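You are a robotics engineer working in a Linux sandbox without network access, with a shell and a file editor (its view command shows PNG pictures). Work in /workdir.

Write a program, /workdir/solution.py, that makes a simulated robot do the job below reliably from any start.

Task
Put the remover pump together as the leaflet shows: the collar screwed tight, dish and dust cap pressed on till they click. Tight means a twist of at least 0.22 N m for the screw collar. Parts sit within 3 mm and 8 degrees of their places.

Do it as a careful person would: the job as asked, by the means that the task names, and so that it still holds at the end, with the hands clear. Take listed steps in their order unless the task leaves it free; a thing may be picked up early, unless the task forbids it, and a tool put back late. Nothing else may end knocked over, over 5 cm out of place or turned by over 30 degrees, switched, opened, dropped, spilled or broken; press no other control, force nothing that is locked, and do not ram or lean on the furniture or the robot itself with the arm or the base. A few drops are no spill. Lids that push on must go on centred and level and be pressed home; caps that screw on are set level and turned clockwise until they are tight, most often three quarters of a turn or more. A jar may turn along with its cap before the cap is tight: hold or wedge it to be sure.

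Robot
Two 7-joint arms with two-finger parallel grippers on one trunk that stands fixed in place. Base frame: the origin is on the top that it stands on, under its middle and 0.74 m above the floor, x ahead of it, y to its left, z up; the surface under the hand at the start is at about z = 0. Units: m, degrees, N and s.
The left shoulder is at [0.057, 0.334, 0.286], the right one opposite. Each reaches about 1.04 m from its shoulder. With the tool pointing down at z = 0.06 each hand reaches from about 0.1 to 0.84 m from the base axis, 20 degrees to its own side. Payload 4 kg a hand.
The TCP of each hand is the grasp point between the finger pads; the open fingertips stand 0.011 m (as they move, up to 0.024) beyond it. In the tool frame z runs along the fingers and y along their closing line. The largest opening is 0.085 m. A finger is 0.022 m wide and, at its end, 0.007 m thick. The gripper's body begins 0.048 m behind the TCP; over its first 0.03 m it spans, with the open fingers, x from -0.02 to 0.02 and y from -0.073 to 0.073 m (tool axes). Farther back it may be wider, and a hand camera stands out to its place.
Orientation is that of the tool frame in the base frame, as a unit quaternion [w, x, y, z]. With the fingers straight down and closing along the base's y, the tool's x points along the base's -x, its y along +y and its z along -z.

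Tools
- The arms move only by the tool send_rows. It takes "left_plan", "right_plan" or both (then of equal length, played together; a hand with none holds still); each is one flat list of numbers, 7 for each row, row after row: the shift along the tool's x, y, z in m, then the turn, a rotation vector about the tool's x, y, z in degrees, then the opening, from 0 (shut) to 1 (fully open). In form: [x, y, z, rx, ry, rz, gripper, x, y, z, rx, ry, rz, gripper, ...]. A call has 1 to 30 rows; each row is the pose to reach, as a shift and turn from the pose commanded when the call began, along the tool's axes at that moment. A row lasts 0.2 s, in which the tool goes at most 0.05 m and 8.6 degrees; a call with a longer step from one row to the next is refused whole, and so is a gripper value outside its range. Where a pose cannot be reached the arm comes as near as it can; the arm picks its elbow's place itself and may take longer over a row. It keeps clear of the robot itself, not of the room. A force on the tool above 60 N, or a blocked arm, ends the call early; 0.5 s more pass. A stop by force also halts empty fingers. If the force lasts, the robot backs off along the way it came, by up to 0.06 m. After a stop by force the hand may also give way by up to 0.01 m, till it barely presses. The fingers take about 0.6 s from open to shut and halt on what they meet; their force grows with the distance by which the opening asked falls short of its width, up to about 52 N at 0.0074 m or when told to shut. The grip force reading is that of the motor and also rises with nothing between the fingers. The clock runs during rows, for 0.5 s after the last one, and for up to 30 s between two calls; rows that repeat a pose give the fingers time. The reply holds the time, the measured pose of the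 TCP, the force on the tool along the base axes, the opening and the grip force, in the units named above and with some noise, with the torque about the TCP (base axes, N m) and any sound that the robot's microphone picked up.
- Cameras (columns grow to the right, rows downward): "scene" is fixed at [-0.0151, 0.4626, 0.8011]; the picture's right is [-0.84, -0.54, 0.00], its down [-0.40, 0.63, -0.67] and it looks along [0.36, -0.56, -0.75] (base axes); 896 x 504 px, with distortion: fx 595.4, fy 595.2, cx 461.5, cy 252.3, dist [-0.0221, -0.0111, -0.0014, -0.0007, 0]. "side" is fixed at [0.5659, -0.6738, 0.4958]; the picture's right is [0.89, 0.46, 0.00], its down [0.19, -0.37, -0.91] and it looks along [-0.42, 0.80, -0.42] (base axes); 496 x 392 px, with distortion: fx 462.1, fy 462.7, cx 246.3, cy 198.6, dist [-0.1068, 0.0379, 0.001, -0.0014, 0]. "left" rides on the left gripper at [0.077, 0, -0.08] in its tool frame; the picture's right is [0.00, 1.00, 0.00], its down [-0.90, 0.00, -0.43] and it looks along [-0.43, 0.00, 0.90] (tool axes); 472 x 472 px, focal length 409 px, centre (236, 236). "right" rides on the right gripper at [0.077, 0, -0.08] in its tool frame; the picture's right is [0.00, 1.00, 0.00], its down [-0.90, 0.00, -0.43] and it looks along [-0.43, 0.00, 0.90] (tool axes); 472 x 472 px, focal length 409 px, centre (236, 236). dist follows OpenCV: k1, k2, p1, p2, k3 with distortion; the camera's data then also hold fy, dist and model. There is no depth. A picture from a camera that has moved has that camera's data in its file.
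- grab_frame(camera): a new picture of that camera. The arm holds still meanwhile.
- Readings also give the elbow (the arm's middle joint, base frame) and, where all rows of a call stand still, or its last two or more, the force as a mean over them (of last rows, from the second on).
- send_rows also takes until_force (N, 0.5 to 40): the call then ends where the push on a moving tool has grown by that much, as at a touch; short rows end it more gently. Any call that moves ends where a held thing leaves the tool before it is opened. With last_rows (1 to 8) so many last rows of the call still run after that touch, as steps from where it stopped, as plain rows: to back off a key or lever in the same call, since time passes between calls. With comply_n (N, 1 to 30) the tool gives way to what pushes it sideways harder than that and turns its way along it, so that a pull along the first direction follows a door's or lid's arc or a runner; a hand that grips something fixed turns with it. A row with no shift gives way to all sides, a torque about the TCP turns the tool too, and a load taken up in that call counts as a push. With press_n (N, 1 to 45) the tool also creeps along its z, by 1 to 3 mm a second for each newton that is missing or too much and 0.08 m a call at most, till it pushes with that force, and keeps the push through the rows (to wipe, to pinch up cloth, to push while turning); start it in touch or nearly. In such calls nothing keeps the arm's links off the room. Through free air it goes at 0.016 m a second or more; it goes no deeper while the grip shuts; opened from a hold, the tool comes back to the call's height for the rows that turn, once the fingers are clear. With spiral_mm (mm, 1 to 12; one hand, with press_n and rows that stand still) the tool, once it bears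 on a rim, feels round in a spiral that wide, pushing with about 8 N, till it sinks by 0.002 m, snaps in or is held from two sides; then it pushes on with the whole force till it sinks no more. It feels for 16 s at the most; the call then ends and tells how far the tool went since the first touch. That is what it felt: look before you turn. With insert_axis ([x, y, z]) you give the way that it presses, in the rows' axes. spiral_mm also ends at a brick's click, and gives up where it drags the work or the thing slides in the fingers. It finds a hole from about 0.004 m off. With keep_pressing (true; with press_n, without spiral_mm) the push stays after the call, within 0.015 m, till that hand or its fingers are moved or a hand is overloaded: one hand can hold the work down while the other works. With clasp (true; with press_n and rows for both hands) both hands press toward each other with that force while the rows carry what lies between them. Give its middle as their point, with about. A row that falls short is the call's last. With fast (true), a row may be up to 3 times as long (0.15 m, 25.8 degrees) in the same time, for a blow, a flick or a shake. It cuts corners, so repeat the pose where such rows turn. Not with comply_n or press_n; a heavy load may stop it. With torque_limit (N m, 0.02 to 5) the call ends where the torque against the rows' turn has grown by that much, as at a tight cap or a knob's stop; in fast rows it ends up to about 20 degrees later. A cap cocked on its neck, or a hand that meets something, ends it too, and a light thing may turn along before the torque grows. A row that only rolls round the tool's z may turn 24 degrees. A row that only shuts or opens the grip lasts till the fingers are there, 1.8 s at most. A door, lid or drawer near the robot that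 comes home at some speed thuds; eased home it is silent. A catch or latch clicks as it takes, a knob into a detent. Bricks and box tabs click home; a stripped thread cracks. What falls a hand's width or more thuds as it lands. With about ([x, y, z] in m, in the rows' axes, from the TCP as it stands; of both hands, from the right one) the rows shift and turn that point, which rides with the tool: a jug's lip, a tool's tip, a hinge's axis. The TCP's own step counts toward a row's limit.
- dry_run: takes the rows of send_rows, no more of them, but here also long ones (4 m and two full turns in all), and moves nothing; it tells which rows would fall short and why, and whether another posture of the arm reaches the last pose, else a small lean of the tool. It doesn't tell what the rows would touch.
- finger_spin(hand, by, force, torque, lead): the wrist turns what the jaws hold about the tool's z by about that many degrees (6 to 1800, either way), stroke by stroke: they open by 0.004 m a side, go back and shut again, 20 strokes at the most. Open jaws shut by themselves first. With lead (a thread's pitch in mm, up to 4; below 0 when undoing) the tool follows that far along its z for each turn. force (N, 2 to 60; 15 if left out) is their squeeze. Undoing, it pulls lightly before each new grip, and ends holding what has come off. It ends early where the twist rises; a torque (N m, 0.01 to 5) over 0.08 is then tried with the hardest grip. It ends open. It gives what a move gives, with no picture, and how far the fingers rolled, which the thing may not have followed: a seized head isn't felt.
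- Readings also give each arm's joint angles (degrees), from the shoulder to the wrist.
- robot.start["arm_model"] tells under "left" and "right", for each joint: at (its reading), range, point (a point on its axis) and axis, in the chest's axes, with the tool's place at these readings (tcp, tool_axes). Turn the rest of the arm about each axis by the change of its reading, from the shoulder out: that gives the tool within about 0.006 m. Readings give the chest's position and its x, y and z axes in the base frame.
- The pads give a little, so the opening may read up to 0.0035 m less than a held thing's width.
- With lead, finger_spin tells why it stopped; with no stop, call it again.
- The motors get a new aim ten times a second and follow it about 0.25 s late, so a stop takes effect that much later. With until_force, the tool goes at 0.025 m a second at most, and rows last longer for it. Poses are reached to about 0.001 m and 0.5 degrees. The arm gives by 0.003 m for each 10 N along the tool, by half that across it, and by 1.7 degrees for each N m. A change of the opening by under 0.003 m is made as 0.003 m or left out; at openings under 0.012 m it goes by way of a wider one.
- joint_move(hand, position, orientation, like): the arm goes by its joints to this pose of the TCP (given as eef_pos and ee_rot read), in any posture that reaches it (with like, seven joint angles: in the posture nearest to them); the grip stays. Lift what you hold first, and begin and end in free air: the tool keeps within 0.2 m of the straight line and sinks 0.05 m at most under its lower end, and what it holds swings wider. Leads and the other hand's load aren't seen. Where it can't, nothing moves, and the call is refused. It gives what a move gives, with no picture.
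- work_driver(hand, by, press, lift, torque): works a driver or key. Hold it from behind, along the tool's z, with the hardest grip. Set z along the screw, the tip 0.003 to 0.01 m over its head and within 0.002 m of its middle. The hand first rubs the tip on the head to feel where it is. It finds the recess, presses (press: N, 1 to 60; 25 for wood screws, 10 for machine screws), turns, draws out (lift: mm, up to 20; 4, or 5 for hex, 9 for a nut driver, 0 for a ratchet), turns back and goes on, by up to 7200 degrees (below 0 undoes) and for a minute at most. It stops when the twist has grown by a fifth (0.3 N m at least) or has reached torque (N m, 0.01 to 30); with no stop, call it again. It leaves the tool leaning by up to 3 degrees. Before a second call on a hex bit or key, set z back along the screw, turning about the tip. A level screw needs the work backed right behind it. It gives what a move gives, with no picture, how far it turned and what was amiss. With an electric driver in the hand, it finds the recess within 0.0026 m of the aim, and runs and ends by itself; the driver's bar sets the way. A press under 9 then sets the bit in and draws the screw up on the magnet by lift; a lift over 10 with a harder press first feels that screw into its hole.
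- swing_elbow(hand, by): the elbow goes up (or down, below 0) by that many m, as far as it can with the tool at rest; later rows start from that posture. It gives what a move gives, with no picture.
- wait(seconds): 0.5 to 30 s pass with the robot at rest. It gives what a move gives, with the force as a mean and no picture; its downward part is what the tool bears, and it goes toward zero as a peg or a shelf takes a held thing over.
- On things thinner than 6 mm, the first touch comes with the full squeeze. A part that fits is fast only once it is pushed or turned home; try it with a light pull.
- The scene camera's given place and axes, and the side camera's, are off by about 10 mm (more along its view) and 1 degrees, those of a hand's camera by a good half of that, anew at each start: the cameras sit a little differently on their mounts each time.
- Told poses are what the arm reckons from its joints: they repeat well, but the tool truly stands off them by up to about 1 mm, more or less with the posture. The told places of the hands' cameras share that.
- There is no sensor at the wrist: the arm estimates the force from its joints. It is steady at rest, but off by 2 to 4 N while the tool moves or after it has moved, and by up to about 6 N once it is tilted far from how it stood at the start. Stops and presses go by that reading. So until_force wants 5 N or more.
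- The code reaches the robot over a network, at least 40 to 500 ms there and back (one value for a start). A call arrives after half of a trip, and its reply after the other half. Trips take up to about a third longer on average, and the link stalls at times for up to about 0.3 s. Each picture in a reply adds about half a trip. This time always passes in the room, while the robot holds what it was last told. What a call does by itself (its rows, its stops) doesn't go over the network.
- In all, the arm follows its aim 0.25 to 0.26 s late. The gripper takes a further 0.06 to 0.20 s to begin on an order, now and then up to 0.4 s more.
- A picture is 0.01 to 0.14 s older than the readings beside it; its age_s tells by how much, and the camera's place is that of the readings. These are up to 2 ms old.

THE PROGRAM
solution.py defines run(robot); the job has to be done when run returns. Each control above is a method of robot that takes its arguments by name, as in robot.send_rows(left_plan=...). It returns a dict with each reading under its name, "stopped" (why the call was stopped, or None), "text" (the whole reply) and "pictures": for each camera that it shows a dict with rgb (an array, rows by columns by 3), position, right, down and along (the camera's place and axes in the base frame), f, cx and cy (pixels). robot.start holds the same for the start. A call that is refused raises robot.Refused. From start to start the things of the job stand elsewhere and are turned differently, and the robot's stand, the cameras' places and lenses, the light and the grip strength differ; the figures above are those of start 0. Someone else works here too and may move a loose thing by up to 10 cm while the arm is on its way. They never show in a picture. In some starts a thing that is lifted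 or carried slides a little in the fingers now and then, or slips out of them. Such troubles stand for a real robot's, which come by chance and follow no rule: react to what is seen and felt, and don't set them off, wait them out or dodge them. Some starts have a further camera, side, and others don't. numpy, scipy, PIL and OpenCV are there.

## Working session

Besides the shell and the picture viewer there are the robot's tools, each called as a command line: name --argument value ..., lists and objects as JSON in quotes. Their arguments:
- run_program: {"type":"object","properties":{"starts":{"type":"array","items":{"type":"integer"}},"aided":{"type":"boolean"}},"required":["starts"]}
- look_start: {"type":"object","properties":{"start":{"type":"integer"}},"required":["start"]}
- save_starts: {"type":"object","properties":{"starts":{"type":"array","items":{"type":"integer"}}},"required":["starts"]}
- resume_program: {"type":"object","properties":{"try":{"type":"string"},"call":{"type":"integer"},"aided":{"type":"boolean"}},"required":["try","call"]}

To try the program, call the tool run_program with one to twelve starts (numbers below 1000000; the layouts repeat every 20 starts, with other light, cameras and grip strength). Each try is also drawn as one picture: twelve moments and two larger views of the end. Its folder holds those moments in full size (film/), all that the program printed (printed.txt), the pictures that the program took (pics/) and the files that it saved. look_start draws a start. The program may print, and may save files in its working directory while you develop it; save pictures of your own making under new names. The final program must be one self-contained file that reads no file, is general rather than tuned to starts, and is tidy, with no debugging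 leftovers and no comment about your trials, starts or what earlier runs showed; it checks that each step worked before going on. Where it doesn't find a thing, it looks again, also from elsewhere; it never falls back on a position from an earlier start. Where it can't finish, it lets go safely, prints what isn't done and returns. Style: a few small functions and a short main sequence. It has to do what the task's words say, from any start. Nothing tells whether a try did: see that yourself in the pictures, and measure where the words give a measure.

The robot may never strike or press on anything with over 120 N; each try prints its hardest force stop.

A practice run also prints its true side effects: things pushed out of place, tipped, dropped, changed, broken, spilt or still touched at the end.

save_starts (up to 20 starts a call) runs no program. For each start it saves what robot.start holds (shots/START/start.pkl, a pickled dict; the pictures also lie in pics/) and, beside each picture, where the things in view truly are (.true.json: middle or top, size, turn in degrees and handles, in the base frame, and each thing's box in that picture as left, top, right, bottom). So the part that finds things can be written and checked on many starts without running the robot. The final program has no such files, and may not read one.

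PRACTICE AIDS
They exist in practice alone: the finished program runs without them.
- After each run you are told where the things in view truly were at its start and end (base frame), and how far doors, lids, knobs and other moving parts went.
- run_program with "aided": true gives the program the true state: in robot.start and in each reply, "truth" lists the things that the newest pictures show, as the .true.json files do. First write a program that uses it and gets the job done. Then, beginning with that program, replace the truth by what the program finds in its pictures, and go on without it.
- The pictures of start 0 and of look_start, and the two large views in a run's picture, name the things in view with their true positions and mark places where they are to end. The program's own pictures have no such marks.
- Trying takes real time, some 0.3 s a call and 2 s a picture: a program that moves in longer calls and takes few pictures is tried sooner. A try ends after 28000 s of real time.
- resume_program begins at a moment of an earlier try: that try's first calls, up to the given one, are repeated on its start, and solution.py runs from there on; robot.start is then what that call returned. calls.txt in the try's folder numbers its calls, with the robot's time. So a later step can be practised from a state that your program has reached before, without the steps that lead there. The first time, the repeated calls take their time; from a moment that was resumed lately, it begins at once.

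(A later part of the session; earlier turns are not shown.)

```bash
cd /workdir && sed -n 901,1325p solution.py
```

```text
            if not scene.measure(part, views[-1:]):
                raise Mishap("it is not where it was")
            shift = np.linalg.norm(middle(part.shape, part.pose) - middle(part.shape, before))
            if part in scene.things() and (shift > 8 * MM or angle(part.pose[:3, 2], before[:3, 2]) > 12):
                raise Mishap("it lies otherwise than it seemed")
            if len(views) > 1 and shift < 5 * MM:
                part.pose = fit([(part.shape, part.pose, part.freedom(part.pose))], views)[0]
            goal = part.pose @ grasp
            goal = frame(Z * scene.dip(goal, option.opening, width)) @ goal @ frame(-Z * distance)
            if not hand.move(goal, stride=5 * MM, until_force=9) and np.linalg.norm((hand.pose - goal)[:3, 3]) > 3 * MM:
                raise Mishap("something is in the way")
        if part.shape is SEAL:
            hand.threaded = True
            sound(hand)
        hand.set_jaws(width - part.squeeze)
        if abs(hand.width - width) > 2.5 * MM:
            hand.set_jaws(option.opening)
            part.pose = None
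            raise Mishap("the fingers missed it")
    except Mishap:
        part.failed_grasps.append(option.tool)
        hand.move(hover)
        raise
    held = inverse(hand.pose) @ part.pose @ grasp @ option.held
    held[1, 3] = option.held[1, 3]
    hand.load, hand.grip, hand.missed, part.handled = part, option.grip, False, True
    hand.held = frame(held[:3, 3]) @ swing(held[:3, 2], held[:3, 2] * (1, 0, 1)) @ frame(axes=held[:3, :3])


def ways_out(scene, part, length):
    """Level shifts of a part, and how much each would leave it nearer to the things around it than the best one."""
    points, tree, ways = part.points(), cKDTree(scene.obstacles(part)), circle(length, 0, length / 4)
    room = np.array([np.mean([np.log(tree.query(points + way * k)[0]) for k in (.3, .6, 1)]) for way in ways])
    return ways, room.max() - room


def drag_clear(scene, part):
    """Draw the part into the open under the shut fingertips."""
    points, obstacles, (ways, nearness) = part.points(), scene.obstacles(part), ways_out(scene, part, .045)
    spot, way = points.mean(0), ways[nearness.argmin()]
    top = points[np.hypot(*(points - spot)[:, :2].T) < .012, 2].max(initial=spot[2])
    options = [Option(0, hand, downward([*spot[:2], top + fingertip(0)], yaw), 0) for hand in scene.hands for yaw in range(0, 360, 15)]
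    _, hand, tool, hand.opening, _, _ = scene.best(options, np.vstack([obstacles, obstacles - way]), .1)
    scene.travel(hand, frame(Z * .02) @ tool)
    hand.feel(frame(-Z * .01) @ tool)
    hand.send([frame(way * max(share, 0)) @ hand.aim for share in np.linspace(-.3, 1, 24)], press_n=7)


def shove_clear(scene, ring):
    """Push a ring into the open with the side of the shut fingers, downhill if it leans."""
    points, options = ring.points(), []
    spot = points.mean(0) * (1, 1, 0)
    for way, nearness in zip(*ways_out(scene, ring, .034)):
        rim = points[np.argsort(points @ way)[:6], 2].mean()
        height = max(rim - 2 * MM, *scene.floor(np.vstack([points - way / 2, points]))) + fingertip(0)
        options += [Option(30 * nearness + 3 * (points[:, 2].max() - rim) / MM, hand, downward(spot - way + Z * height, yaw), 0)
                    for hand in scene.hands for yaw in bearing(way) + np.arange(0, 360, 90)]
    _, hand, tool, hand.opening, _, _ = scene.best(options, scene.obstacles(ring), .1)
    scene.travel(hand, frame(Z * .015) @ tool)
    if not hand.feel(tool):
        hand.feel(frame(1.15 * (spot - tool[:3, 3] * (1, 1, 0))) @ tool)


def best_grasp(scene, part):
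    """The best way for either hand to take a part from where it lies, or None."""
    options = []
    for option in (option for hand in scene.hands for option in grasps(part, hand, part.grips) if option.tool[2, 2] < -.75):
        dip = scene.dip(option.tool, option.opening, option.grip.width * MM) / (option.grip.depth * MM)
        repeats = sum(np.linalg.norm((option.tool - tool)[:3, 2:] * (.04, 1)) < 9 * MM for tool in part.failed_grasps)
        drawbacks = 20 * dip ** 2 + 2 * repeats ** 3 + (angle(option.tool[:3, 2], -Z) / 25) ** 2 + (option.hand is not scene.hand) / 2
        if dip < .6:
            options.append(option._replace(cost=option.cost + drawbacks))
    with contextlib.suppress(Mishap):
        return scene.best(options, scene.obstacles(part), .13)


def pick(scene, part):
    """Take a part and lift it gently. One that lies awkwardly on the floor is only moved clear."""
    low, stubborn = part.points()[:, 2].min() < .03, part.shape is SEAL and len(part.failed_grasps) > is_flat(part.pose)
    option = None if low and stubborn else best_grasp(scene, part)
    if low and (option is None or gaps(option.tool, option.opening, scene.obstacles(part)).min() < -3 * MM * part.drags):
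        part.drags, part.failed_grasps = part.drags + 1, []
        (shove_clear if part.shape is SEAL else drag_clear)(scene, part)
        part.pose = None
        raise Mishap("it lay awkwardly, and was moved clear")
    if option is None:
        raise Mishap("no hand can reach it")
    take(scene, part, option, .13)
    option.hand.move(frame(Z * .012) @ option.hand.aim, stride=2 * MM)


def go_over_free_spot(scene, leans=(0,)):
    """Go to where the board has room for the tool at these leans. Gives those poses, with the fingertips on the board."""
    hand, obstacles, options = scene.hand, scene.obstacles(), []
    spots, tip = carry(scene.board.pose, block((-50, -200, 10), (50, 200, 10), 25)), frame(Z * fingertip(hand.width))
    sways, tall = [tip @ turn(Y * lean) @ inverse(tip) for lean in leans], obstacles[obstacles[:, 2] > .035][::5]
    for (spot, room), yaw in itertools.product(zip(spots, cKDTree(obstacles).query(spots + Z * .01)[0] + MM), range(0, 360, 45)):
        tool = downward(spot, yaw) @ inverse(tip)
        cost = max(hand.strain(tool @ sway) + .05 / max(gaps(tool @ sway, .02, tall).min(), MM) for sway in sways)
        options.append(Option(cost + .2 / room, hand, tool, hand.width + .02))
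    tool = scene.best(options, obstacles, .13).tool
    scene.travel(hand, frame(Z * .11) @ tool)
    return [tool @ sway for sway in sways]


def put_down(scene):
    """Lay the held part on a free spot of the board."""
    hand, [tool] = scene.hand, go_over_free_spot(scene)
    hand.feel(frame(-Z * 3 * MM) @ tool)
    hand.load.pose = None
    hand.load = None
    hand.set_jaws(hand.width + .015)
    hand.go(frame(Z * .11) @ tool)


def wipe_off(scene):
    """Rock the fingertips on a free spot of the board, which strips off a ring that clings to one of them."""
    hand = scene.hand
    for tool in go_over_free_spot(scene, (20, -20)):
        hand.move(frame(Z * .012) @ tool)
        hand.set_jaws(.018)
        hand.feel(tool)
        hand.move(frame(Z * .012) @ tool)
    hand.threaded = False


def hold_out(scene, giver, taker):
    """Hold the load out with its top towards the other hand; higher where level hands would bring the elbows down."""
    pitch, options = angle(giver.held[:3, 2], -Z), []
    heights = (.2, .28) if pitch < 135 else (.38, .44)
    for x, z, yaw, share in itertools.product((.3, .37), heights, range(60, 121, 15), (.45, .55)):
        towards = frame([x, 0, z]) @ turn(Z * taker.side * yaw) @ turn(Y * pitch * share)
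        strain = min(taker.strain(towards @ turn(Y * 180) @ frame(-Z * .06) @ turn(Z * yaw)) for yaw in (0, 180))
        for roll in (0, 180):
            tool = towards @ turn(Z * roll) @ frame(axes=giver.held[:3, :3].T)
            if tool[1, 2] * taker.side > 0 and tool[2, 2] < .3:
                options.append(Option(strain + 8 * z, giver, tool, giver.width))
    scene.travel(giver, scene.best(options, scene.obstacles(), 0).tool)


def hand_over(scene, part):
    """Pass the part to the other hand, which takes it from its top."""
    giver, taker = scene.hands[::scene.hand.side]
    try:
        hold_out(scene, giver, taker)
        part.pose = giver.pose @ giver.held
        obstacles = np.vstack([scene.obstacles(), carry(giver.pose, gripper_points(giver.width, 5))])
        take(scene, part, scene.best(list(grasps(part, taker, part.grips[:1])), obstacles, .09), .09)
    except Mishap:
        scene.park(taker)
        if giver.load:
            put_down(scene)
        raise
    giver.load = None
    giver.set_jaws(giver.width + .02)
    giver.move(giver.aim @ frame(-Z * .07))
    scene.use(taker)


def fetch(scene, part):
    """Get the part into a hand that holds it from its top."""
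    if scene.hand.load is not part:
        if part.pose is None:
            raise Mishap("it is not to be seen")
        pick(scene, part)
    if scene.hand.grip.pitch:
        hand_over(scene, part)


# ---------------------------------------------------------------- putting it on the bottle

def sight(scene, part, guesses, freedom, views):
    """Measure the bottle and a part on or over it in the same pictures. Gives the part's pose, or None if it is not there."""
    bottle, stack, shape = scene.bottle, scene.stack(but=part), part.shape
    found = [fit([(stack, bottle.pose, play(3, .3, 0)), (shape, guess, freedom)], views, CLOSE_UP) for guess in guesses]
    proofs = [evidence((shape, pose), (stack, base), views) - .1 * (k > 0) for k, (base, pose) in enumerate(found)]
    bottle.pose, pose = found[np.argmax(proofs)]
    if part.colour in (dark, glinting):
        there = colour_share(shape, pose, views, part.colour, [(stack, bottle.pose)]) > (.4 if part.colour is dark else .15)
    else:
        there = max(proofs) > 0
    if agreement(stack, bottle.pose, views, [(shape, pose)]) < (bottle.sure / 2 if there and part.height else bottle.sure):
        bottle.pose = None
        raise Mishap("the bottle is not where it was")
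    return pose if there else None


def over_bottle(scene, height):
    """The tool pose that holds the load upright at a height on the bottle's axis."""
    hand = scene.hand
    return upright(hand.aim @ hand.held, carry(scene.bottle.pose, Z * height)) @ inverse(hand.held)


def line_up(scene, part):
    """Carry the held part to just above the bottle and centre it there by sight."""
    hand, entry, centre = scene.hand, scene.bottle.shape.height + 8 * MM, scene.bottle.pose[:3, 3]
    options = [Option(0, hand, frame(centre) @ turn(Z * yaw) @ frame(-centre) @ over_bottle(scene, entry), hand.width)
               for yaw in range(0, 360, 15)]
    scene.travel(hand, scene.best(options, scene.obstacles(scene.bottle), 0).tool)
    slides = [frame(Z * (.018 + down)) @ turn(Y * tilt) @ frame(-Z * .018) for down in (0, .005) for tilt in (0, -10, 10)]
    for look in range(4):
        guesses = [hand.pose @ slide @ hand.held for slide in slides[:1 if look else None]]
        pose = sight(scene, part, guesses, play(1.5, 1.5, 3), [hand.look()])
        if pose is None:
            put_down(scene)
            raise Mishap("it has shifted in the fingers")
        hand.held = inverse(hand.pose) @ pose
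        goal = over_bottle(scene, entry)
        miss = np.linalg.norm((goal - hand.pose)[:2, 3]) / MM + angle(pose[:3, 2], Z) / 2
        hand.go(goal)
        if miss < 1.5:
            break


def lower(scene, part):
    """Lower the held part till it lands. Where it meets an edge instead, feel for the way in close by."""
    hand, above, goal = scene.hand, scene.hand.aim, over_bottle(scene, part.lands - 6 * MM)
    for k, aside in enumerate([np.zeros(3), *circle(.9 * MM, 0, 1)[[0, 3, 6, 1, 4, 7, 2, 5]]]):
        if k:
            hand.go(frame([*(goal[:2, 3] + aside[:2]), hand.pose[2, 3] + 4 * MM], goal[:3, :3]))
        touched = hand.feel(frame(aside) @ goal)
        if not touched and part.shape is not SPRING:
            scene.parts[scene.parts.index(part) - 1].checked = False
            break
        if (hand.pose @ hand.held - scene.bottle.pose)[2, 3] < part.lands + 2.5 * MM:
            return
    hand.go(above)
    if hand.missed:
        put_down(scene)
    hand.missed = True
    raise Mishap("it did not land on its seat")


def set_on(scene, part):
    """Put the held part on, press it if it clicks on, and let go."""
    hand = scene.hand
    hand.snapped = False
    with contextlib.suppress(Slip):
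        lower(scene, part)
    if hand.load and part.push and not hand.snapped:
        hand.press(part.push)
        hand.ease()
        if not hand.snapped:
            hand.send([frame(Z * 2.5 * MM) @ hand.aim] * 2)
    hand.load, part.height = None, part.lands
    hand.set_jaws(hand.width + part.slack)
    part.fast = hand.snapped and part.push > 0


def tips_over_bottle(scene, height, opening, yaw=None):
    """The pose of the upright tool with its fingertips at a height on the bottle's axis."""
    yaw = scene.hand.posture(scene.hand.aim)[1] if yaw is None else yaw
    return downward(carry(scene.bottle.pose, Z * (height + fingertip(opening))), yaw)


def locate_on_bottle(scene, part, heights, views):
    """Note how high the part sits. One that is askew or gone counts as loose again."""
    scene.bottle.pose = fit([(scene.stack(), scene.bottle.pose, play(6, 0, 0))], views, (30, 12, 5, 3))[0]
    part.pose = sight(scene, part, [scene.bottle.pose @ frame(Z * height) for height in heights], play(1, 2, 3), views)
    part.height = None
    if part.pose is not None:
        place = carry(inverse(scene.bottle.pose), part.pose[:3, 3])
        if np.hypot(*place[:2]) < 2.5 * MM and angle(part.pose[:3, 2], Z) < 6 and place[2] < part.lands + 2.5 * MM:
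            part.height = place[2]
    scene.bottle.shape = scene.stack()
    if part.height is None:
        raise Mishap("it does not sit on the bottle")


def go_over_bottle(scene):
    options = [Option(2 * (hand is not scene.hand), hand, tips_over_bottle(scene, .15, FULL_WIDTH, yaw), FULL_WIDTH)
               for hand in scene.hands for yaw in range(0, 360, 30)]
    option = scene.best(options, scene.obstacles(), 0)
    scene.travel(option.hand, option.tool)


def inspect(scene, part):
    """Look at the part on the bottle from the side and from above."""
    hand, views = scene.hand, []
    above = tips_over_bottle(scene, max(scene.stack().height, part.lands + part.shape.height) + .02, hand.opening)
    hand.go(frame(Z * (above - hand.aim)[2, 3]) @ hand.aim)
    hand.opening = max(hand.opening, .05)
    for goal in (above, above @ frame(-X * .06)):
        hand.go(goal)
        views.append(hand.look())
    locate_on_bottle(scene, part, sorted({part.height, part.seat}), views)
    part.checked, hand.threaded = True, False


def push_home(scene, part):
    """Press on the part's rim with both fingertips, harder till it clicks."""
    hand, top = scene.hand, part.height + part.shape.height
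    hand.opening, hand.snapped = 2 * part.shape.radius - 9 * MM, False
    hand.go(tips_over_bottle(scene, top + .02, hand.opening))
    hand.feel(tips_over_bottle(scene, top - 5 * MM, hand.opening))
    for force in (25, 45):
        if not hand.snapped:
            hand.press(force)
    if part.pushes and not hand.snapped:
        hand.send([frame(-Z * 3 * MM) @ hand.aim] * 3)
    hand.ease()
    hand.move(frame(Z * .01) @ hand.aim)
    part.pushes += 1
    part.fast |= hand.snapped or not part.push or part.pushes > 2


def screw_tight(scene, part):
    """Turn the collar down stroke by stroke, then tighten it while a hard push keeps the bottle from turning."""
    hand, pitch = scene.hand, 3 * MM
    hand.opening = .062
    for _ in range(10):
        _, yaw, wound = hand.posture(hand.aim)
        hand.go(tips_over_bottle(scene, part.height + .0218, .041))
        hand.roll(wound - 125, 20)
        locate_on_bottle(scene, part, [part.height], [hand.look()])
        hand.go(tips_over_bottle(scene, part.height + .0218, .041))
        hand.set_jaws(.03)
        left = (part.height - part.seat) / pitch * 360
        if left > 140:
            hand.press(20)
            hand.roll(min(left - 70, 250), 15, press_n=20)
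            part.height -= min(left - 70, 250) / 360 * pitch
        else:
            part.fast = tighten(hand)
        hand.ease()
        hand.set_jaws(.062)
        if part.fast:
            return


def tighten(hand):
    """Turn on in short steps till the twist has been high twice running."""
    hand.press(44)
    idle, high = hand.reading("moment")[2], 0
    for _ in range(8):
        hand.roll(30, 5, press_n=44, torque_limit=.45)
        tripped = "torque" in str(hand.readings["stopped"])
        high = high + 1 if tripped or hand.reading("moment")[2] - idle > .32 else 0
        if high == 2:
            return True
        if tripped:
            hand.press(44)
    return False


# ---------------------------------------------------------------- the job

def pump_parts():
    """The parts in the leaflet's order."""
    return [
        Part("seal", SEAL, dark, (0, 18, 40), [Grip(0, 3, 10, 2.5, 13.2)], lands=80, seat=78, squeeze=3, slack=8, finish=push_home),
        Part("barrel", BARREL, plain, (72, 80, 92), [Grip(0, 84, 20), Grip(90, 60, 20, 8), Grip(90, 26, 5, 4)], lands=7, seat=7),
        Part("spring", SPRING, glinting, (0, 90), [Grip(0, 23, 13.3), Grip(90, 4, 13.3)], lands=83.5, seat=56, sure=.12),
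        Part("plunger", PLUNGER, blue, (0, 97), [Grip(0, 25, 8), Grip(90, 4.6, 14.2, 4.5)], lands=84, seat=84),
        Part("collar", COLLAR, pink, (0, 18, 90, 107, 180), [Grip(0, 13, 47), Grip(90, 5, 47, 8), Grip(180, 7, 47)],
             lands=75.5, seat=66.5, squeeze=8, finish=screw_tight),
        Part("dish", DISH, plain, (0, 22, 180), [Grip(0, 10, 39), Grip(180, 4, 39)],
             lands=109.5, seat=107.5, squeeze=8, push=24, finish=push_home),
        Part("cap", CAP, plain, (0, 16, 90, 180), [Grip(0, 27, 48), Grip(90, 6, 48, 8), Grip(180, 10, 48)],
             lands=89, seat=87, squeeze=8, push=24, finish=push_home),
    ]


def recover(scene):
    """Find out afresh how things stand. A hand with a load only looks for the bottle."""
    if any(hand.threaded and not hand.load for hand in scene.hands):
        wipe_off(scene)
    scene.use(None)
    scene.use(next((hand for hand in scene.hands if hand.load), None))
    bottle = scene.bottle
    if scene.hand is None:
        scene.survey()
    elif bottle.pose is None:
        scene.search(bottle, scene.overhead(scene.hand, [(.3, .22), (.34, .13), (.3, .04)]))
        if bottle.pose is None:
            put_down(scene)
    if bottle.pose is None:
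        raise Mishap("the bottle is not to be seen")


def advance(scene, part):
    """Take the next step with a part, and look at what came of it."""
    if scene.hand.load not in (None, part):
        put_down(scene)
    scene.limber_up()
    if part.height is None:
        fetch(scene, part)
        scene.limber_up()
        line_up(scene, part)
        set_on(scene, part)
    else:
        go_over_bottle(scene)
        if part.checked:
            part.checked = False
            part.finish(scene, part)
    inspect(scene, part)


def assemble(scene, troubles):
    """Work on the first part that is not home, till all are or one has taken too many tries."""
    unsure = True
    while (part := next((part for part in scene.parts if not part.is_home()), None)) and part.tries < 24:
        part.tries += 1
        try:
            if unsure:
                recover(scene)
            unsure = False
            advance(scene, part)
        except troubles as trouble:
            print(f"Trouble with the {part.name}: {trouble}")
            unsure = True


def run(robot):
    scene, troubles = Scene(robot, pump_parts()), (Mishap, robot.Refused)
    for hand in scene.hands:
        hand.unfold()
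    assemble(scene, troubles)
    with contextlib.suppress(*troubles):
        if scene.hand.load:
            put_down(scene)
    with contextlib.suppress(*troubles):
        scene.use(None)
    left = [part.name for part in scene.parts if not part.is_home()]
    print("Not done: " + ", ".join(left) if left else "The pump is assembled.")
```

```bash
cd /workdir && dev/t 049_start336 228 256 330; echo; cat runs/049_start336/printed.txt | tail -5; ls runs/048_start324; grep -n -i "stop" runs/048_start324/calls.txt | grep -i -v "until\|torque" | head
```

```text
228 r p=[256.8 -47.9 49.9] F=[1.7 -0.3 -1.1] w=38.9/37.8  
## best line_up 24 right cost 0.0 strain 0.0 span 0.51 [-0.0 -0.0 0.0 -62.0 29.0] gaps [82 97 99 99 96 99 99 99 99 99 99] None 0.0s
230 r p=[337.3 51.8 161.7] F=[2.1 -1.7 1.1] w=38.9/37.9  
## sight bottle [337.3 50.9 10.6] tilt 0.0 moved [-0.0 -0.4 0.0] agr 0.47  
## sight dish [337.3 51.6 134.7] tilt 0.7 moved [-0.1 0.1 0.5] agr 0.56  k=0 ev=[0.37 0.23 0.25 0.29 0.17 0.15]
232 r p=[337.3 50.2 162.4] F=[1.6 -0.2 0.6] w=38.9/37.4  
233 r p=[337.4 50.7 146.7] F=[2.2 -0.5 2.9] w=38.9/37.1 {uf: 5} [": FORCE
234 r p=[337.3 52.4 144.7] F=[1.9 -1.3 23.0] w=38.9/37.7 {pn: 24} 
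235 r p=[337.6 52.1 145.0] F=[1.5 0.1 12.0] w=38.9/37.0  
236 r p=[337.6 52.0 145.1] F=[1.4 0.1 4.2] w=38.9/37.7  
237 r p=[337.6 51.4 146.4] F=[1.3 -0.5 0.2] w=38.9/37.3  
238 r p=[337.5 51.4 146.4] F=[1.2 -0.5 0.3] w=50.7/0.1  
239 r p=[337.8 51.4 176.2] F=[1.8 -1.1 -1.6] w=50.7/0.1  
240 r p=[337.4 50.1 175.4] F=[1.6 0.7 -1.4] w=50.7/0.2  
242 r p=[365.7 -1.8 175.0] F=[1.5 1.0 0.9] w=50.7/0.1  
## sight bottle [337.4 51.2 10.6] tilt 0.0 moved [-0.3 -0.5 0.0] agr 0.61  
## sight dish [337.8 51.7 119.7] tilt 0.4 moved [0.1 -0.0 1.6] agr 0.65  k=0 ev=[0.47 0.47]
## best go_over_bottle 24 right cost 0.0 strain 0.0 span 0.51 [0.0 0.0 0.0 -60.0 31.0] gaps [35 53 67 68 35 53 67 68 85 99 99] None 0.0s
245 r p=[337.5 50.8 171.0] F=[1.1 -1.2 1.7] w=50.7/0.0  
246 r p=[337.4 50.7 178.0] F=[1.5 0.1 -0.8] w=29.6/0.0  
247 r p=[337.4 51.3 157.5] F=[2.0 -1.3 1.8] w=29.6/0.1 {uf: 5} [": FORCE
248 r p=[337.5 52.6 156.2] F=[0.8 -3.1 24.5] w=30.7/3.2 {pn: 25} 
249 r p=[334.7 50.5 153.9] F=[1.3 -1.3 6.8] w=30.7/0.0 {pn: 45} ['heard: snap' 'stops so far: 1 the hardest at 78 N' ': the force on the tool passed its limit at 78 N (the readings are from after the stop)
250 r p=[334.7 50.5 161.2] F=[1.7 0.1 -1.1] w=29.6/0.0  ['stops so far: 1 the hardest at 78 N']
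251 r p=[335.2 50.9 177.4] F=[1.6 -1.8 -1.7] w=29.6/0.0  ['stops so far: 1 the hardest at 78 N']
252 r p=[337.1 51.4 177.3] F=[0.4 -1.7 -0.9] w=49.6/0.0  ['stops so far: 1 the hardest at 78 N']
254 r p=[367.6 -0.7 178.0] F=[0.8 -0.1 -0.8] w=49.6/0.1  ['stops so far: 1 the hardest at 78 N']
## sight bottle [337.7 51.8 10.6] tilt 0.0 moved [0.1 0.0 0.0] agr 0.61  
## sight dish [337.4 51.5 118.9] tilt 3.0 moved [-0.2 -0.2 0.9] agr 0.64  k=0 ev=[0.48 0.48]
256 r p=[300.3 -619.2 339.1] F=[1.2 -0.7 0.2] w=49.6/0.0  ['stops so far: 1 the hardest at 78 N']

[287] The pump is assembled.
calls.txt
film
film.png
pics
printed.txt
solution.py
```

```bash
cd /workdir && grep -h -o -E "^[0-9]+ [lr] t=.*passed its limit at [0-9]+ N" runs/0[3-4]*/trace.txt | cut -c1-260 | tail -30; echo; grep -l -E "passed its limit" runs/0[3-4]*/trace.txt
```

```text
231 l t=407.8 p=[365.9 69.7 119.8] F=[-0.3 0.4 4.7] M=[0.06 0.15 -0.05] w=40.8/50.3 {'press_n': 44 'torque_limit': 0.45} ['stops so far: 1 the hardest at 85 N' 'stopped in row 5 (left hand): the force on the tool passed its limit at 85 N
441 r t=739.5 p=[354.0 -34.1 58.7] F=[0.0 0.8 0.4] M=[-0.1 -0.13 -0.08] w=18.1/0.1  ['stops so far: 1 the hardest at 60 N' 'stopped in row 5 (right hand): the force on the tool passed its limit at 60 N
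462 r t=774.4 p=[381.5 -30.7 91.6] F=[1.5 -2.9 2.7] M=[-0.12 -0.07 -0.12] w=19.6/20.0  ['stops so far: 2 the hardest at 84 N' 'stopped in row 2 (right hand): the force on the tool passed its limit at 84 N
466 r t=782.7 p=[375.5 -39.1 92.7] F=[-0.4 -1.1 0.9] M=[0.0 -0.21 -0.18] w=4.8/0.0  ['stops so far: 3 the hardest at 84 N' 'stopped in row 10 (right hand): the force on the tool passed its limit at 68 N
473 r t=793.9 p=[371.7 -37.5 58.8] F=[1.3 0.3 -1.3] M=[-0.08 0.0 -0.05] w=17.8/0.1  ['stops so far: 4 the hardest at 84 N' 'stopped in row 5 (right hand): the force on the tool passed its limit at 66 N
495 r t=837.9 p=[370.5 -45.6 58.7] F=[-0.2 0.8 0.1] M=[-0.01 0.03 -0.11] w=18.5/0.1  ['stops so far: 5 the hardest at 84 N' 'stopped in row 5 (right hand): the force on the tool passed its limit at 60 N
506 r t=856.7 p=[394.6 -40.5 73.7] F=[0.5 0.2 -2.2] M=[0.03 0.05 0.05] w=34.8/18.6  ['stops so far: 6 the hardest at 84 N' 'stopped in row 2 (right hand): the force on the tool passed its limit at 61 N
517 r t=881.6 p=[387.4 -36.6 77.1] F=[1.1 0.9 -1.6] M=[-0.15 0.0 -0.09] w=34.4/0.1  ['stops so far: 7 the hardest at 84 N' 'stopped in row 2 (right hand): the force on the tool passed its limit at 60 N
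527 r t=905.0 p=[372.3 -45.7 58.8] F=[0.4 0.3 -1.2] M=[0.08 -0.07 0.1] w=17.8/0.1  ['stops so far: 8 the hardest at 84 N' 'stopped in row 5 (right hand): the force on the tool passed its limit at 60 N
538 r t=924.1 p=[391.9 -43.4 57.4] F=[-0.8 -0.2 4.4] M=[-0.2 -0.12 0.02] w=35.2/14.3  ['stops so far: 9 the hardest at 84 N' 'stopped in row 2 (right hand): the force on the tool passed its limit at 65 N
550 r t=951.6 p=[387.5 -48.3 76.8] F=[0.0 0.8 -0.9] M=[0.0 -0.22 0.03] w=33.7/19.5  ['stops so far: 10 the hardest at 84 N' 'stopped in row 2 (right hand): the force on the tool passed its limit at 61 N
560 r t=974.6 p=[360.3 -48.4 58.5] F=[-0.6 1.2 0.6] M=[-0.22 -0.15 -0.12] w=17.8/0.1  ['stops so far: 11 the hardest at 84 N' 'stopped in row 5 (right hand): the force on the tool passed its limit at 62 N
604 r t=1056.2 p=[375.1 -56.1 93.9] F=[-1.2 -1.7 6.0] M=[-0.18 -0.04 -0.24] w=18.9/12.8  ['stops so far: 12 the hardest at 84 N' 'stopped in row 2 (right hand): the force on the tool passed its limit at 72 N
608 r t=1064.3 p=[374.5 -63.5 99.1] F=[1.1 -1.6 5.5] M=[-0.13 -0.13 -0.08] w=4.4/0.1  ['stops so far: 13 the hardest at 84 N' 'stopped in row 10 (right hand): the force on the tool passed its limit at 67 N
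616 r t=1077.2 p=[375.9 -56.0 90.9] F=[-0.4 -1.5 2.3] M=[-0.05 -0.1 -0.11] w=20.7/21.1  ['stops so far: 14 the hardest at 84 N' 'stopped in row 2 (right hand): the force on the tool passed its limit at 78 N
620 r t=1085.5 p=[375.0 -62.6 99.5] F=[1.5 1.9 1.8] M=[0.02 -0.06 0.15] w=0.0/0.4  ['stops so far: 15 the hardest at 84 N' 'stopped in row 11 (right hand): the force on the tool passed its limit at 64 N
638 r t=1114.9 p=[364.1 -68.7 54.5] F=[0.9 0.8 -1.5] M=[-0.14 -0.07 -0.04] w=18.1/0.0  ['stops so far: 16 the hardest at 84 N' 'stopped in row 2 (right hand): the force on the tool passed its limit at 60 N
249 r t=422.0 p=[334.7 50.5 153.9] F=[1.3 -1.3 6.8] M=[-0.05 0.29 -0.04] w=30.7/0.0 {'press_n': 45} ['heard: snap' 'stops so far: 1 the hardest at 78 N' 'stopped in row 9 (right hand): the force on the tool passed its limit at 78 N

runs/033_start215/trace.txt
runs/045_start312/trace.txt
runs/049_start336/trace.txt
```

```bash
cd /workdir && ls -d runs/04[4-7]* && cat runs/045_start312/printed.txt | head -40 && dev/t 045_start312 425 468 220
```

```text
runs/044_start312
runs/044_start316
runs/044_start317
runs/045_start312
runs/045_start315
runs/045_start316
runs/045_start318
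runs/046_start312
runs/046_start315
runs/046_start316
runs/046_start318
runs/047_start311
runs/047_start316
runs/047_start317
426 r p=[249.6 24.3 46.5] F=[0.9 0.5 -1.4] w=3.0/0.0  
427 r p=[249.4 24.3 46.8] F=[1.3 0.8 -1.2] w=10.7/0.1  
428 r p=[248.4 25.3 85.6] F=[1.5 0.7 -1.5] w=10.7/0.0  
430 r p=[335.0 -20.1 63.5] F=[-7.4 -4.7 43.6] w=12.6/0.1  
431 r p=[335.3 -19.7 63.4] F=[-0.5 1.2 -1.1] w=14.1/0.1 {uf: 5} [": FORCE
432 r p=[334.1 -21.6 64.5] F=[0.5 2.4 1.7] w=14.1/0.1  
433 r p=[333.2 -22.2 64.4] F=[0.1 1.1 -1.2] w=1.9/0.1  
434 r p=[334.0 -21.3 62.9] F=[-5.5 -4.0 31.4] w=0.7/0.1  
435 r p=[255.8 21.0 43.7] F=[0.8 0.3 0.4] w=1.9/0.1  
437 r p=[256.1 21.1 47.5] F=[0.0 -0.1 -1.8] w=1.9/0.0  
438 r p=[255.8 21.4 47.4] F=[0.1 0.1 -1.3] w=10.0/0.0  
439 r p=[255.8 22.1 86.2] F=[0.5 2.0 -0.5] w=10.0/0.0  
441 r p=[354.0 -34.1 58.7] F=[0.0 0.8 0.4] w=18.1/0.1  ['stops so far: 1 the hardest at 60 N' ': the force on the tool passed its limit at 60 N (the readings are from after the stop)
442 r p=[353.9 -33.7 58.7] F=[-0.1 1.7 -0.3] w=18.1/0.0 {uf: 5} ['stops so far: 1 the hardest at 60 N' ": FORCE
443 r p=[354.5 -34.0 59.9] F=[0.5 0.9 -1.1] w=18.1/0.0  ['stops so far: 1 the hardest at 60 N']
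444 r p=[354.4 -34.0 59.8] F=[0.6 1.0 -1.2] w=6.3/0.1  ['stops so far: 1 the hardest at 60 N']
445 r p=[355.4 -33.2 58.2] F=[-1.8 -3.3 21.6] w=5.6/0.0  ['stops so far: 1 the hardest at 60 N']
446 r p=[250.5 19.2 45.5] F=[0.4 0.3 -1.1] w=6.3/0.1  ['stops so far: 1 the hardest at 60 N']
447 r p=[253.4 20.4 43.8] F=[-0.1 0.0 -1.2] w=6.3/0.1  ['stops so far: 1 the hardest at 60 N']
448 r p=[253.2 20.3 43.9] F=[-0.2 0.0 -1.2] w=14.4/0.0  ['stops so far: 1 the hardest at 60 N']
449 r p=[252.4 20.5 83.7] F=[0.4 0.7 -0.7] w=14.4/0.1  ['stops so far: 1 the hardest at 60 N']
451 r p=[359.1 -33.5 44.6] F=[-6.3 2.7 7.7] w=18.9/1.0  ['stops so far: 1 the hardest at 60 N']
452 r p=[359.0 -33.9 44.1] F=[0.3 0.4 -0.6] w=18.5/0.0 {uf: 5} ['stops so far: 1 the hardest at 60 N' ": FORCE
453 r p=[359.6 -34.0 44.7] F=[-1.9 2.4 -2.3] w=18.5/0.7  ['stops so far: 1 the hardest at 60 N']
454 r p=[360.8 -33.4 45.7] F=[-2.8 3.9 0.9] w=7.8/1.1  ['stops so far: 1 the hardest at 60 N']
455 r p=[361.3 -35.2 46.4] F=[-1.3 4.2 -2.4] w=7.8/1.8  ['stops so far: 1 the hardest at 60 N']
456 r p=[246.6 21.0 55.1] F=[0.3 0.8 0.2] w=7.0/0.1  ['stops so far: 1 the hardest at 60 N']
457 r p=[246.5 21.8 44.1] F=[0.5 -0.8 -0.9] w=7.0/0.0  ['stops so far: 1 the hardest at 60 N']
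458 r p=[246.8 21.8 44.1] F=[0.8 -0.5 -1.5] w=15.2/0.1  ['stops so far: 1 the hardest at 60 N']
459 r p=[246.2 22.2 83.2] F=[1.1 0.6 -0.9] w=15.2/0.1  ['stops so far: 1 the hardest at 60 N']
461 r p=[376.6 -40.9 99.7] F=[0.2 1.4 7.1] w=11.8/0.0  ['stops so far: 1 the hardest at 60 N']
462 r p=[381.5 -30.7 91.6] F=[1.5 -2.9 2.7] w=19.6/20.0  ['stops so far: 2 the hardest at 84 N' ': the force on the tool passed its limit at 84 N (the readings are from after the stop)
463 r p=[381.7 -31.1 92.7] F=[0.8 -2.3 4.4] w=18.9/21.5 {uf: 5} ['stops so far: 2 the hardest at 84 N' ": FORCE
464 r p=[374.6 -40.3 92.0] F=[-1.7 -0.5 1.7] w=13.3/0.1  ['stops so far: 2 the hardest at 84 N' ': the held thing left the tool
465 r p=[374.9 -39.8 92.9] F=[-0.2 0.3 2.8] w=2.2/0.0  ['stops so far: 2 the hardest at 84 N']
466 r p=[375.5 -39.1 92.7] F=[-0.4 -1.1 0.9] w=4.8/0.0  ['stops so far: 3 the hardest at 84 N' ': the force on the tool passed its limit at 68 N (the readings are from after the stop)
467 r p=[254.7 21.5 56.5] F=[0.4 0.5 -0.8] w=1.1/0.1  ['stops so far: 3 the hardest at 84 N']
```

```bash
cd /workdir && tail -45 runs/045_start312/solution.py | head -60; awk 'length>130{print FILENAME":"FNR": "length}' src/*.py; cat dev/ed.py
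```

```text
        r.save(); pickle.dump(dict(fits=DEV['fits'], mounts={h.name: h.mount for h in DEV['scene'].hands}), open('fits.pkl', 'wb'))

CYCLES = 45
def _run(robot):
    r = robot; scene = Scene(robot, pump_parts()); rng = np.random.default_rng(); out = open('cycles.txt', 'w')
    for h in scene.hands: h.unfold()
    home = np.array(r.T('seal')['centre']); h = scene.hands[int(home[1] < .1)]; scene.use(h)
    def log(*a): builtins.print(*a, file=out); out.flush()
    def tru():
        h.look(); t = r.T('seal')
        if t is None: return None
        return np.round((np.array(t['centre']) - h.pose[:3, 3]) * 1e3).astype(int).tolist() + [min(t['tilt'], 180 - t['tilt'])]
    h.opening = .018; c = home; bad = 0
    for k in range(CYCLES):
        lean = 22 * rng.choice([1, -1]) if rng.random() < .28 else 0; L = np.radians(lean)
        gap = rng.uniform(.1, 1.5) if not lean else rng.uniform(0, .8)
        if bad: gap = 0
        w = .005 if lean else .01
        while True:
            yaw = rng.uniform(-180, 180)
            tool = lambda c: downward(c - Z * .002, yaw) @ (frame(np.array([-2.2 * np.sign(lean), 15.8, -.5]) * MM) @ turn(Y * lean) @ frame([.011 * np.sign(lean), 0, -fingertip(w)]) if lean else frame([0, .0132, -.0005 - fingertip(w)]))
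            if h.strain(tool(c)) < .4 and abs(tool(c)[1, 1]) > .7 and tool(c)[0, 0] < 0: break
            if rng.random() < .002: scene.use(scene.hands[h is scene.hands[0]]); h = scene.hand
        g = tool(c + rng.normal(0, .5 * MM, 3) * (1, 1, 0)); h.opening = w + .008
        if np.linalg.norm((h.aim - g)[:3, 3]) > .15: scene.travel(h, frame(Z * .06) @ g)
        h.move(frame(Z * .04) @ g, frame(Z * .007) @ g); ok = h.feel(frame(-Z * .005) @ g); zt, ft = h.pose[2, 3], float(h.reading('force')[2])
        h.send([frame(Z * (zt - g[2, 3] + gap * MM)) @ g] * 2); z1 = h.pose[2, 3]
        h.set_jaws(w - 3 * MM); z2, w0, f0 = h.pose[2, 3], h.width, float(h.reading('grip_force'))
        h.move(frame(Z * .012) @ g, stride=.003); f1 = float(h.reading('grip_force'))
        g = tool(home)
        h.move(frame(Z * .1) @ g, frame([.03, -.02, .1]) @ g, frame(Z * .012) @ g); f2 = float(h.reading('grip_force'))
        a = tru() if lean else None
        if a: a = np.round(carry(inverse(h.pose), r.T('seal')['centre']) * 1e3 - carry(inverse(g), home) * 1e3).tolist() + a[3:]
        h.move(frame(Z * .0015) @ g, stride=4 * MM); h.set_jaws(h.width + .008); h.move(frame(Z * .04) @ g); b = tru()
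        cling = b is not None and b[2] > -45
        log(repr(dict(k=k, bad=bad, lean=int(lean), gap=round(gap, 1), ok=ok, ft=ft, zt=round((zt - g[2, 3]) * 1e3, 1), h=round((z1 - zt) * 1e3, 1), h2=round((z2 - zt) * 1e3, 1), w0=round(w0 * 1e3, 1), f=(f0, f1, f2), a=a, cling=cling)).replace('np.float64', ''))
        for _ in range(3):
            if b is None or b[2] < -45: break
            for s in (1, -1):
                t = g @ frame(Z * fingertip(.01)) @ turn(Y * 20 * s) @ frame(-Z * fingertip(.01))
                h.move(frame(Z * .012) @ t); h.feel(t); h.move(frame(Z * .012) @ t)
            h.move(frame(Z * .04) @ g); b = tru()
        t = r.T('seal')
        if t is None or bad > 4: break
        c = np.array(t['centre']); bad = bad + 1 if b[3] > 3 else 0
src/c_fit.py:118: 131
src/e_hand.py:80: 135
src/f_scene.py:71: 146
src/f_scene.py:120: 131
src/f_scene.py:126: 137
src/f_scene.py:134: 131
src/g_steps.py:77: 135
src/g_steps.py:105: 134
src/z_main.py:8: 132
def sub(f,*pairs):
    f='/workdir/src/'+f
    s=open(f).read()
    for a,b in zip(pairs[::2],pairs[1::2]):
        if isinstance(a,tuple):
            i=s.index(a[0]); j=s.index(a[1],i) if a[1] else len(s); s=s[:i]+b+s[j:]
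        else:
            assert s.count(a)==1,(f,a,s.count(a)); s=s.replace(a,b)
    open(f,'w').write(s)
```

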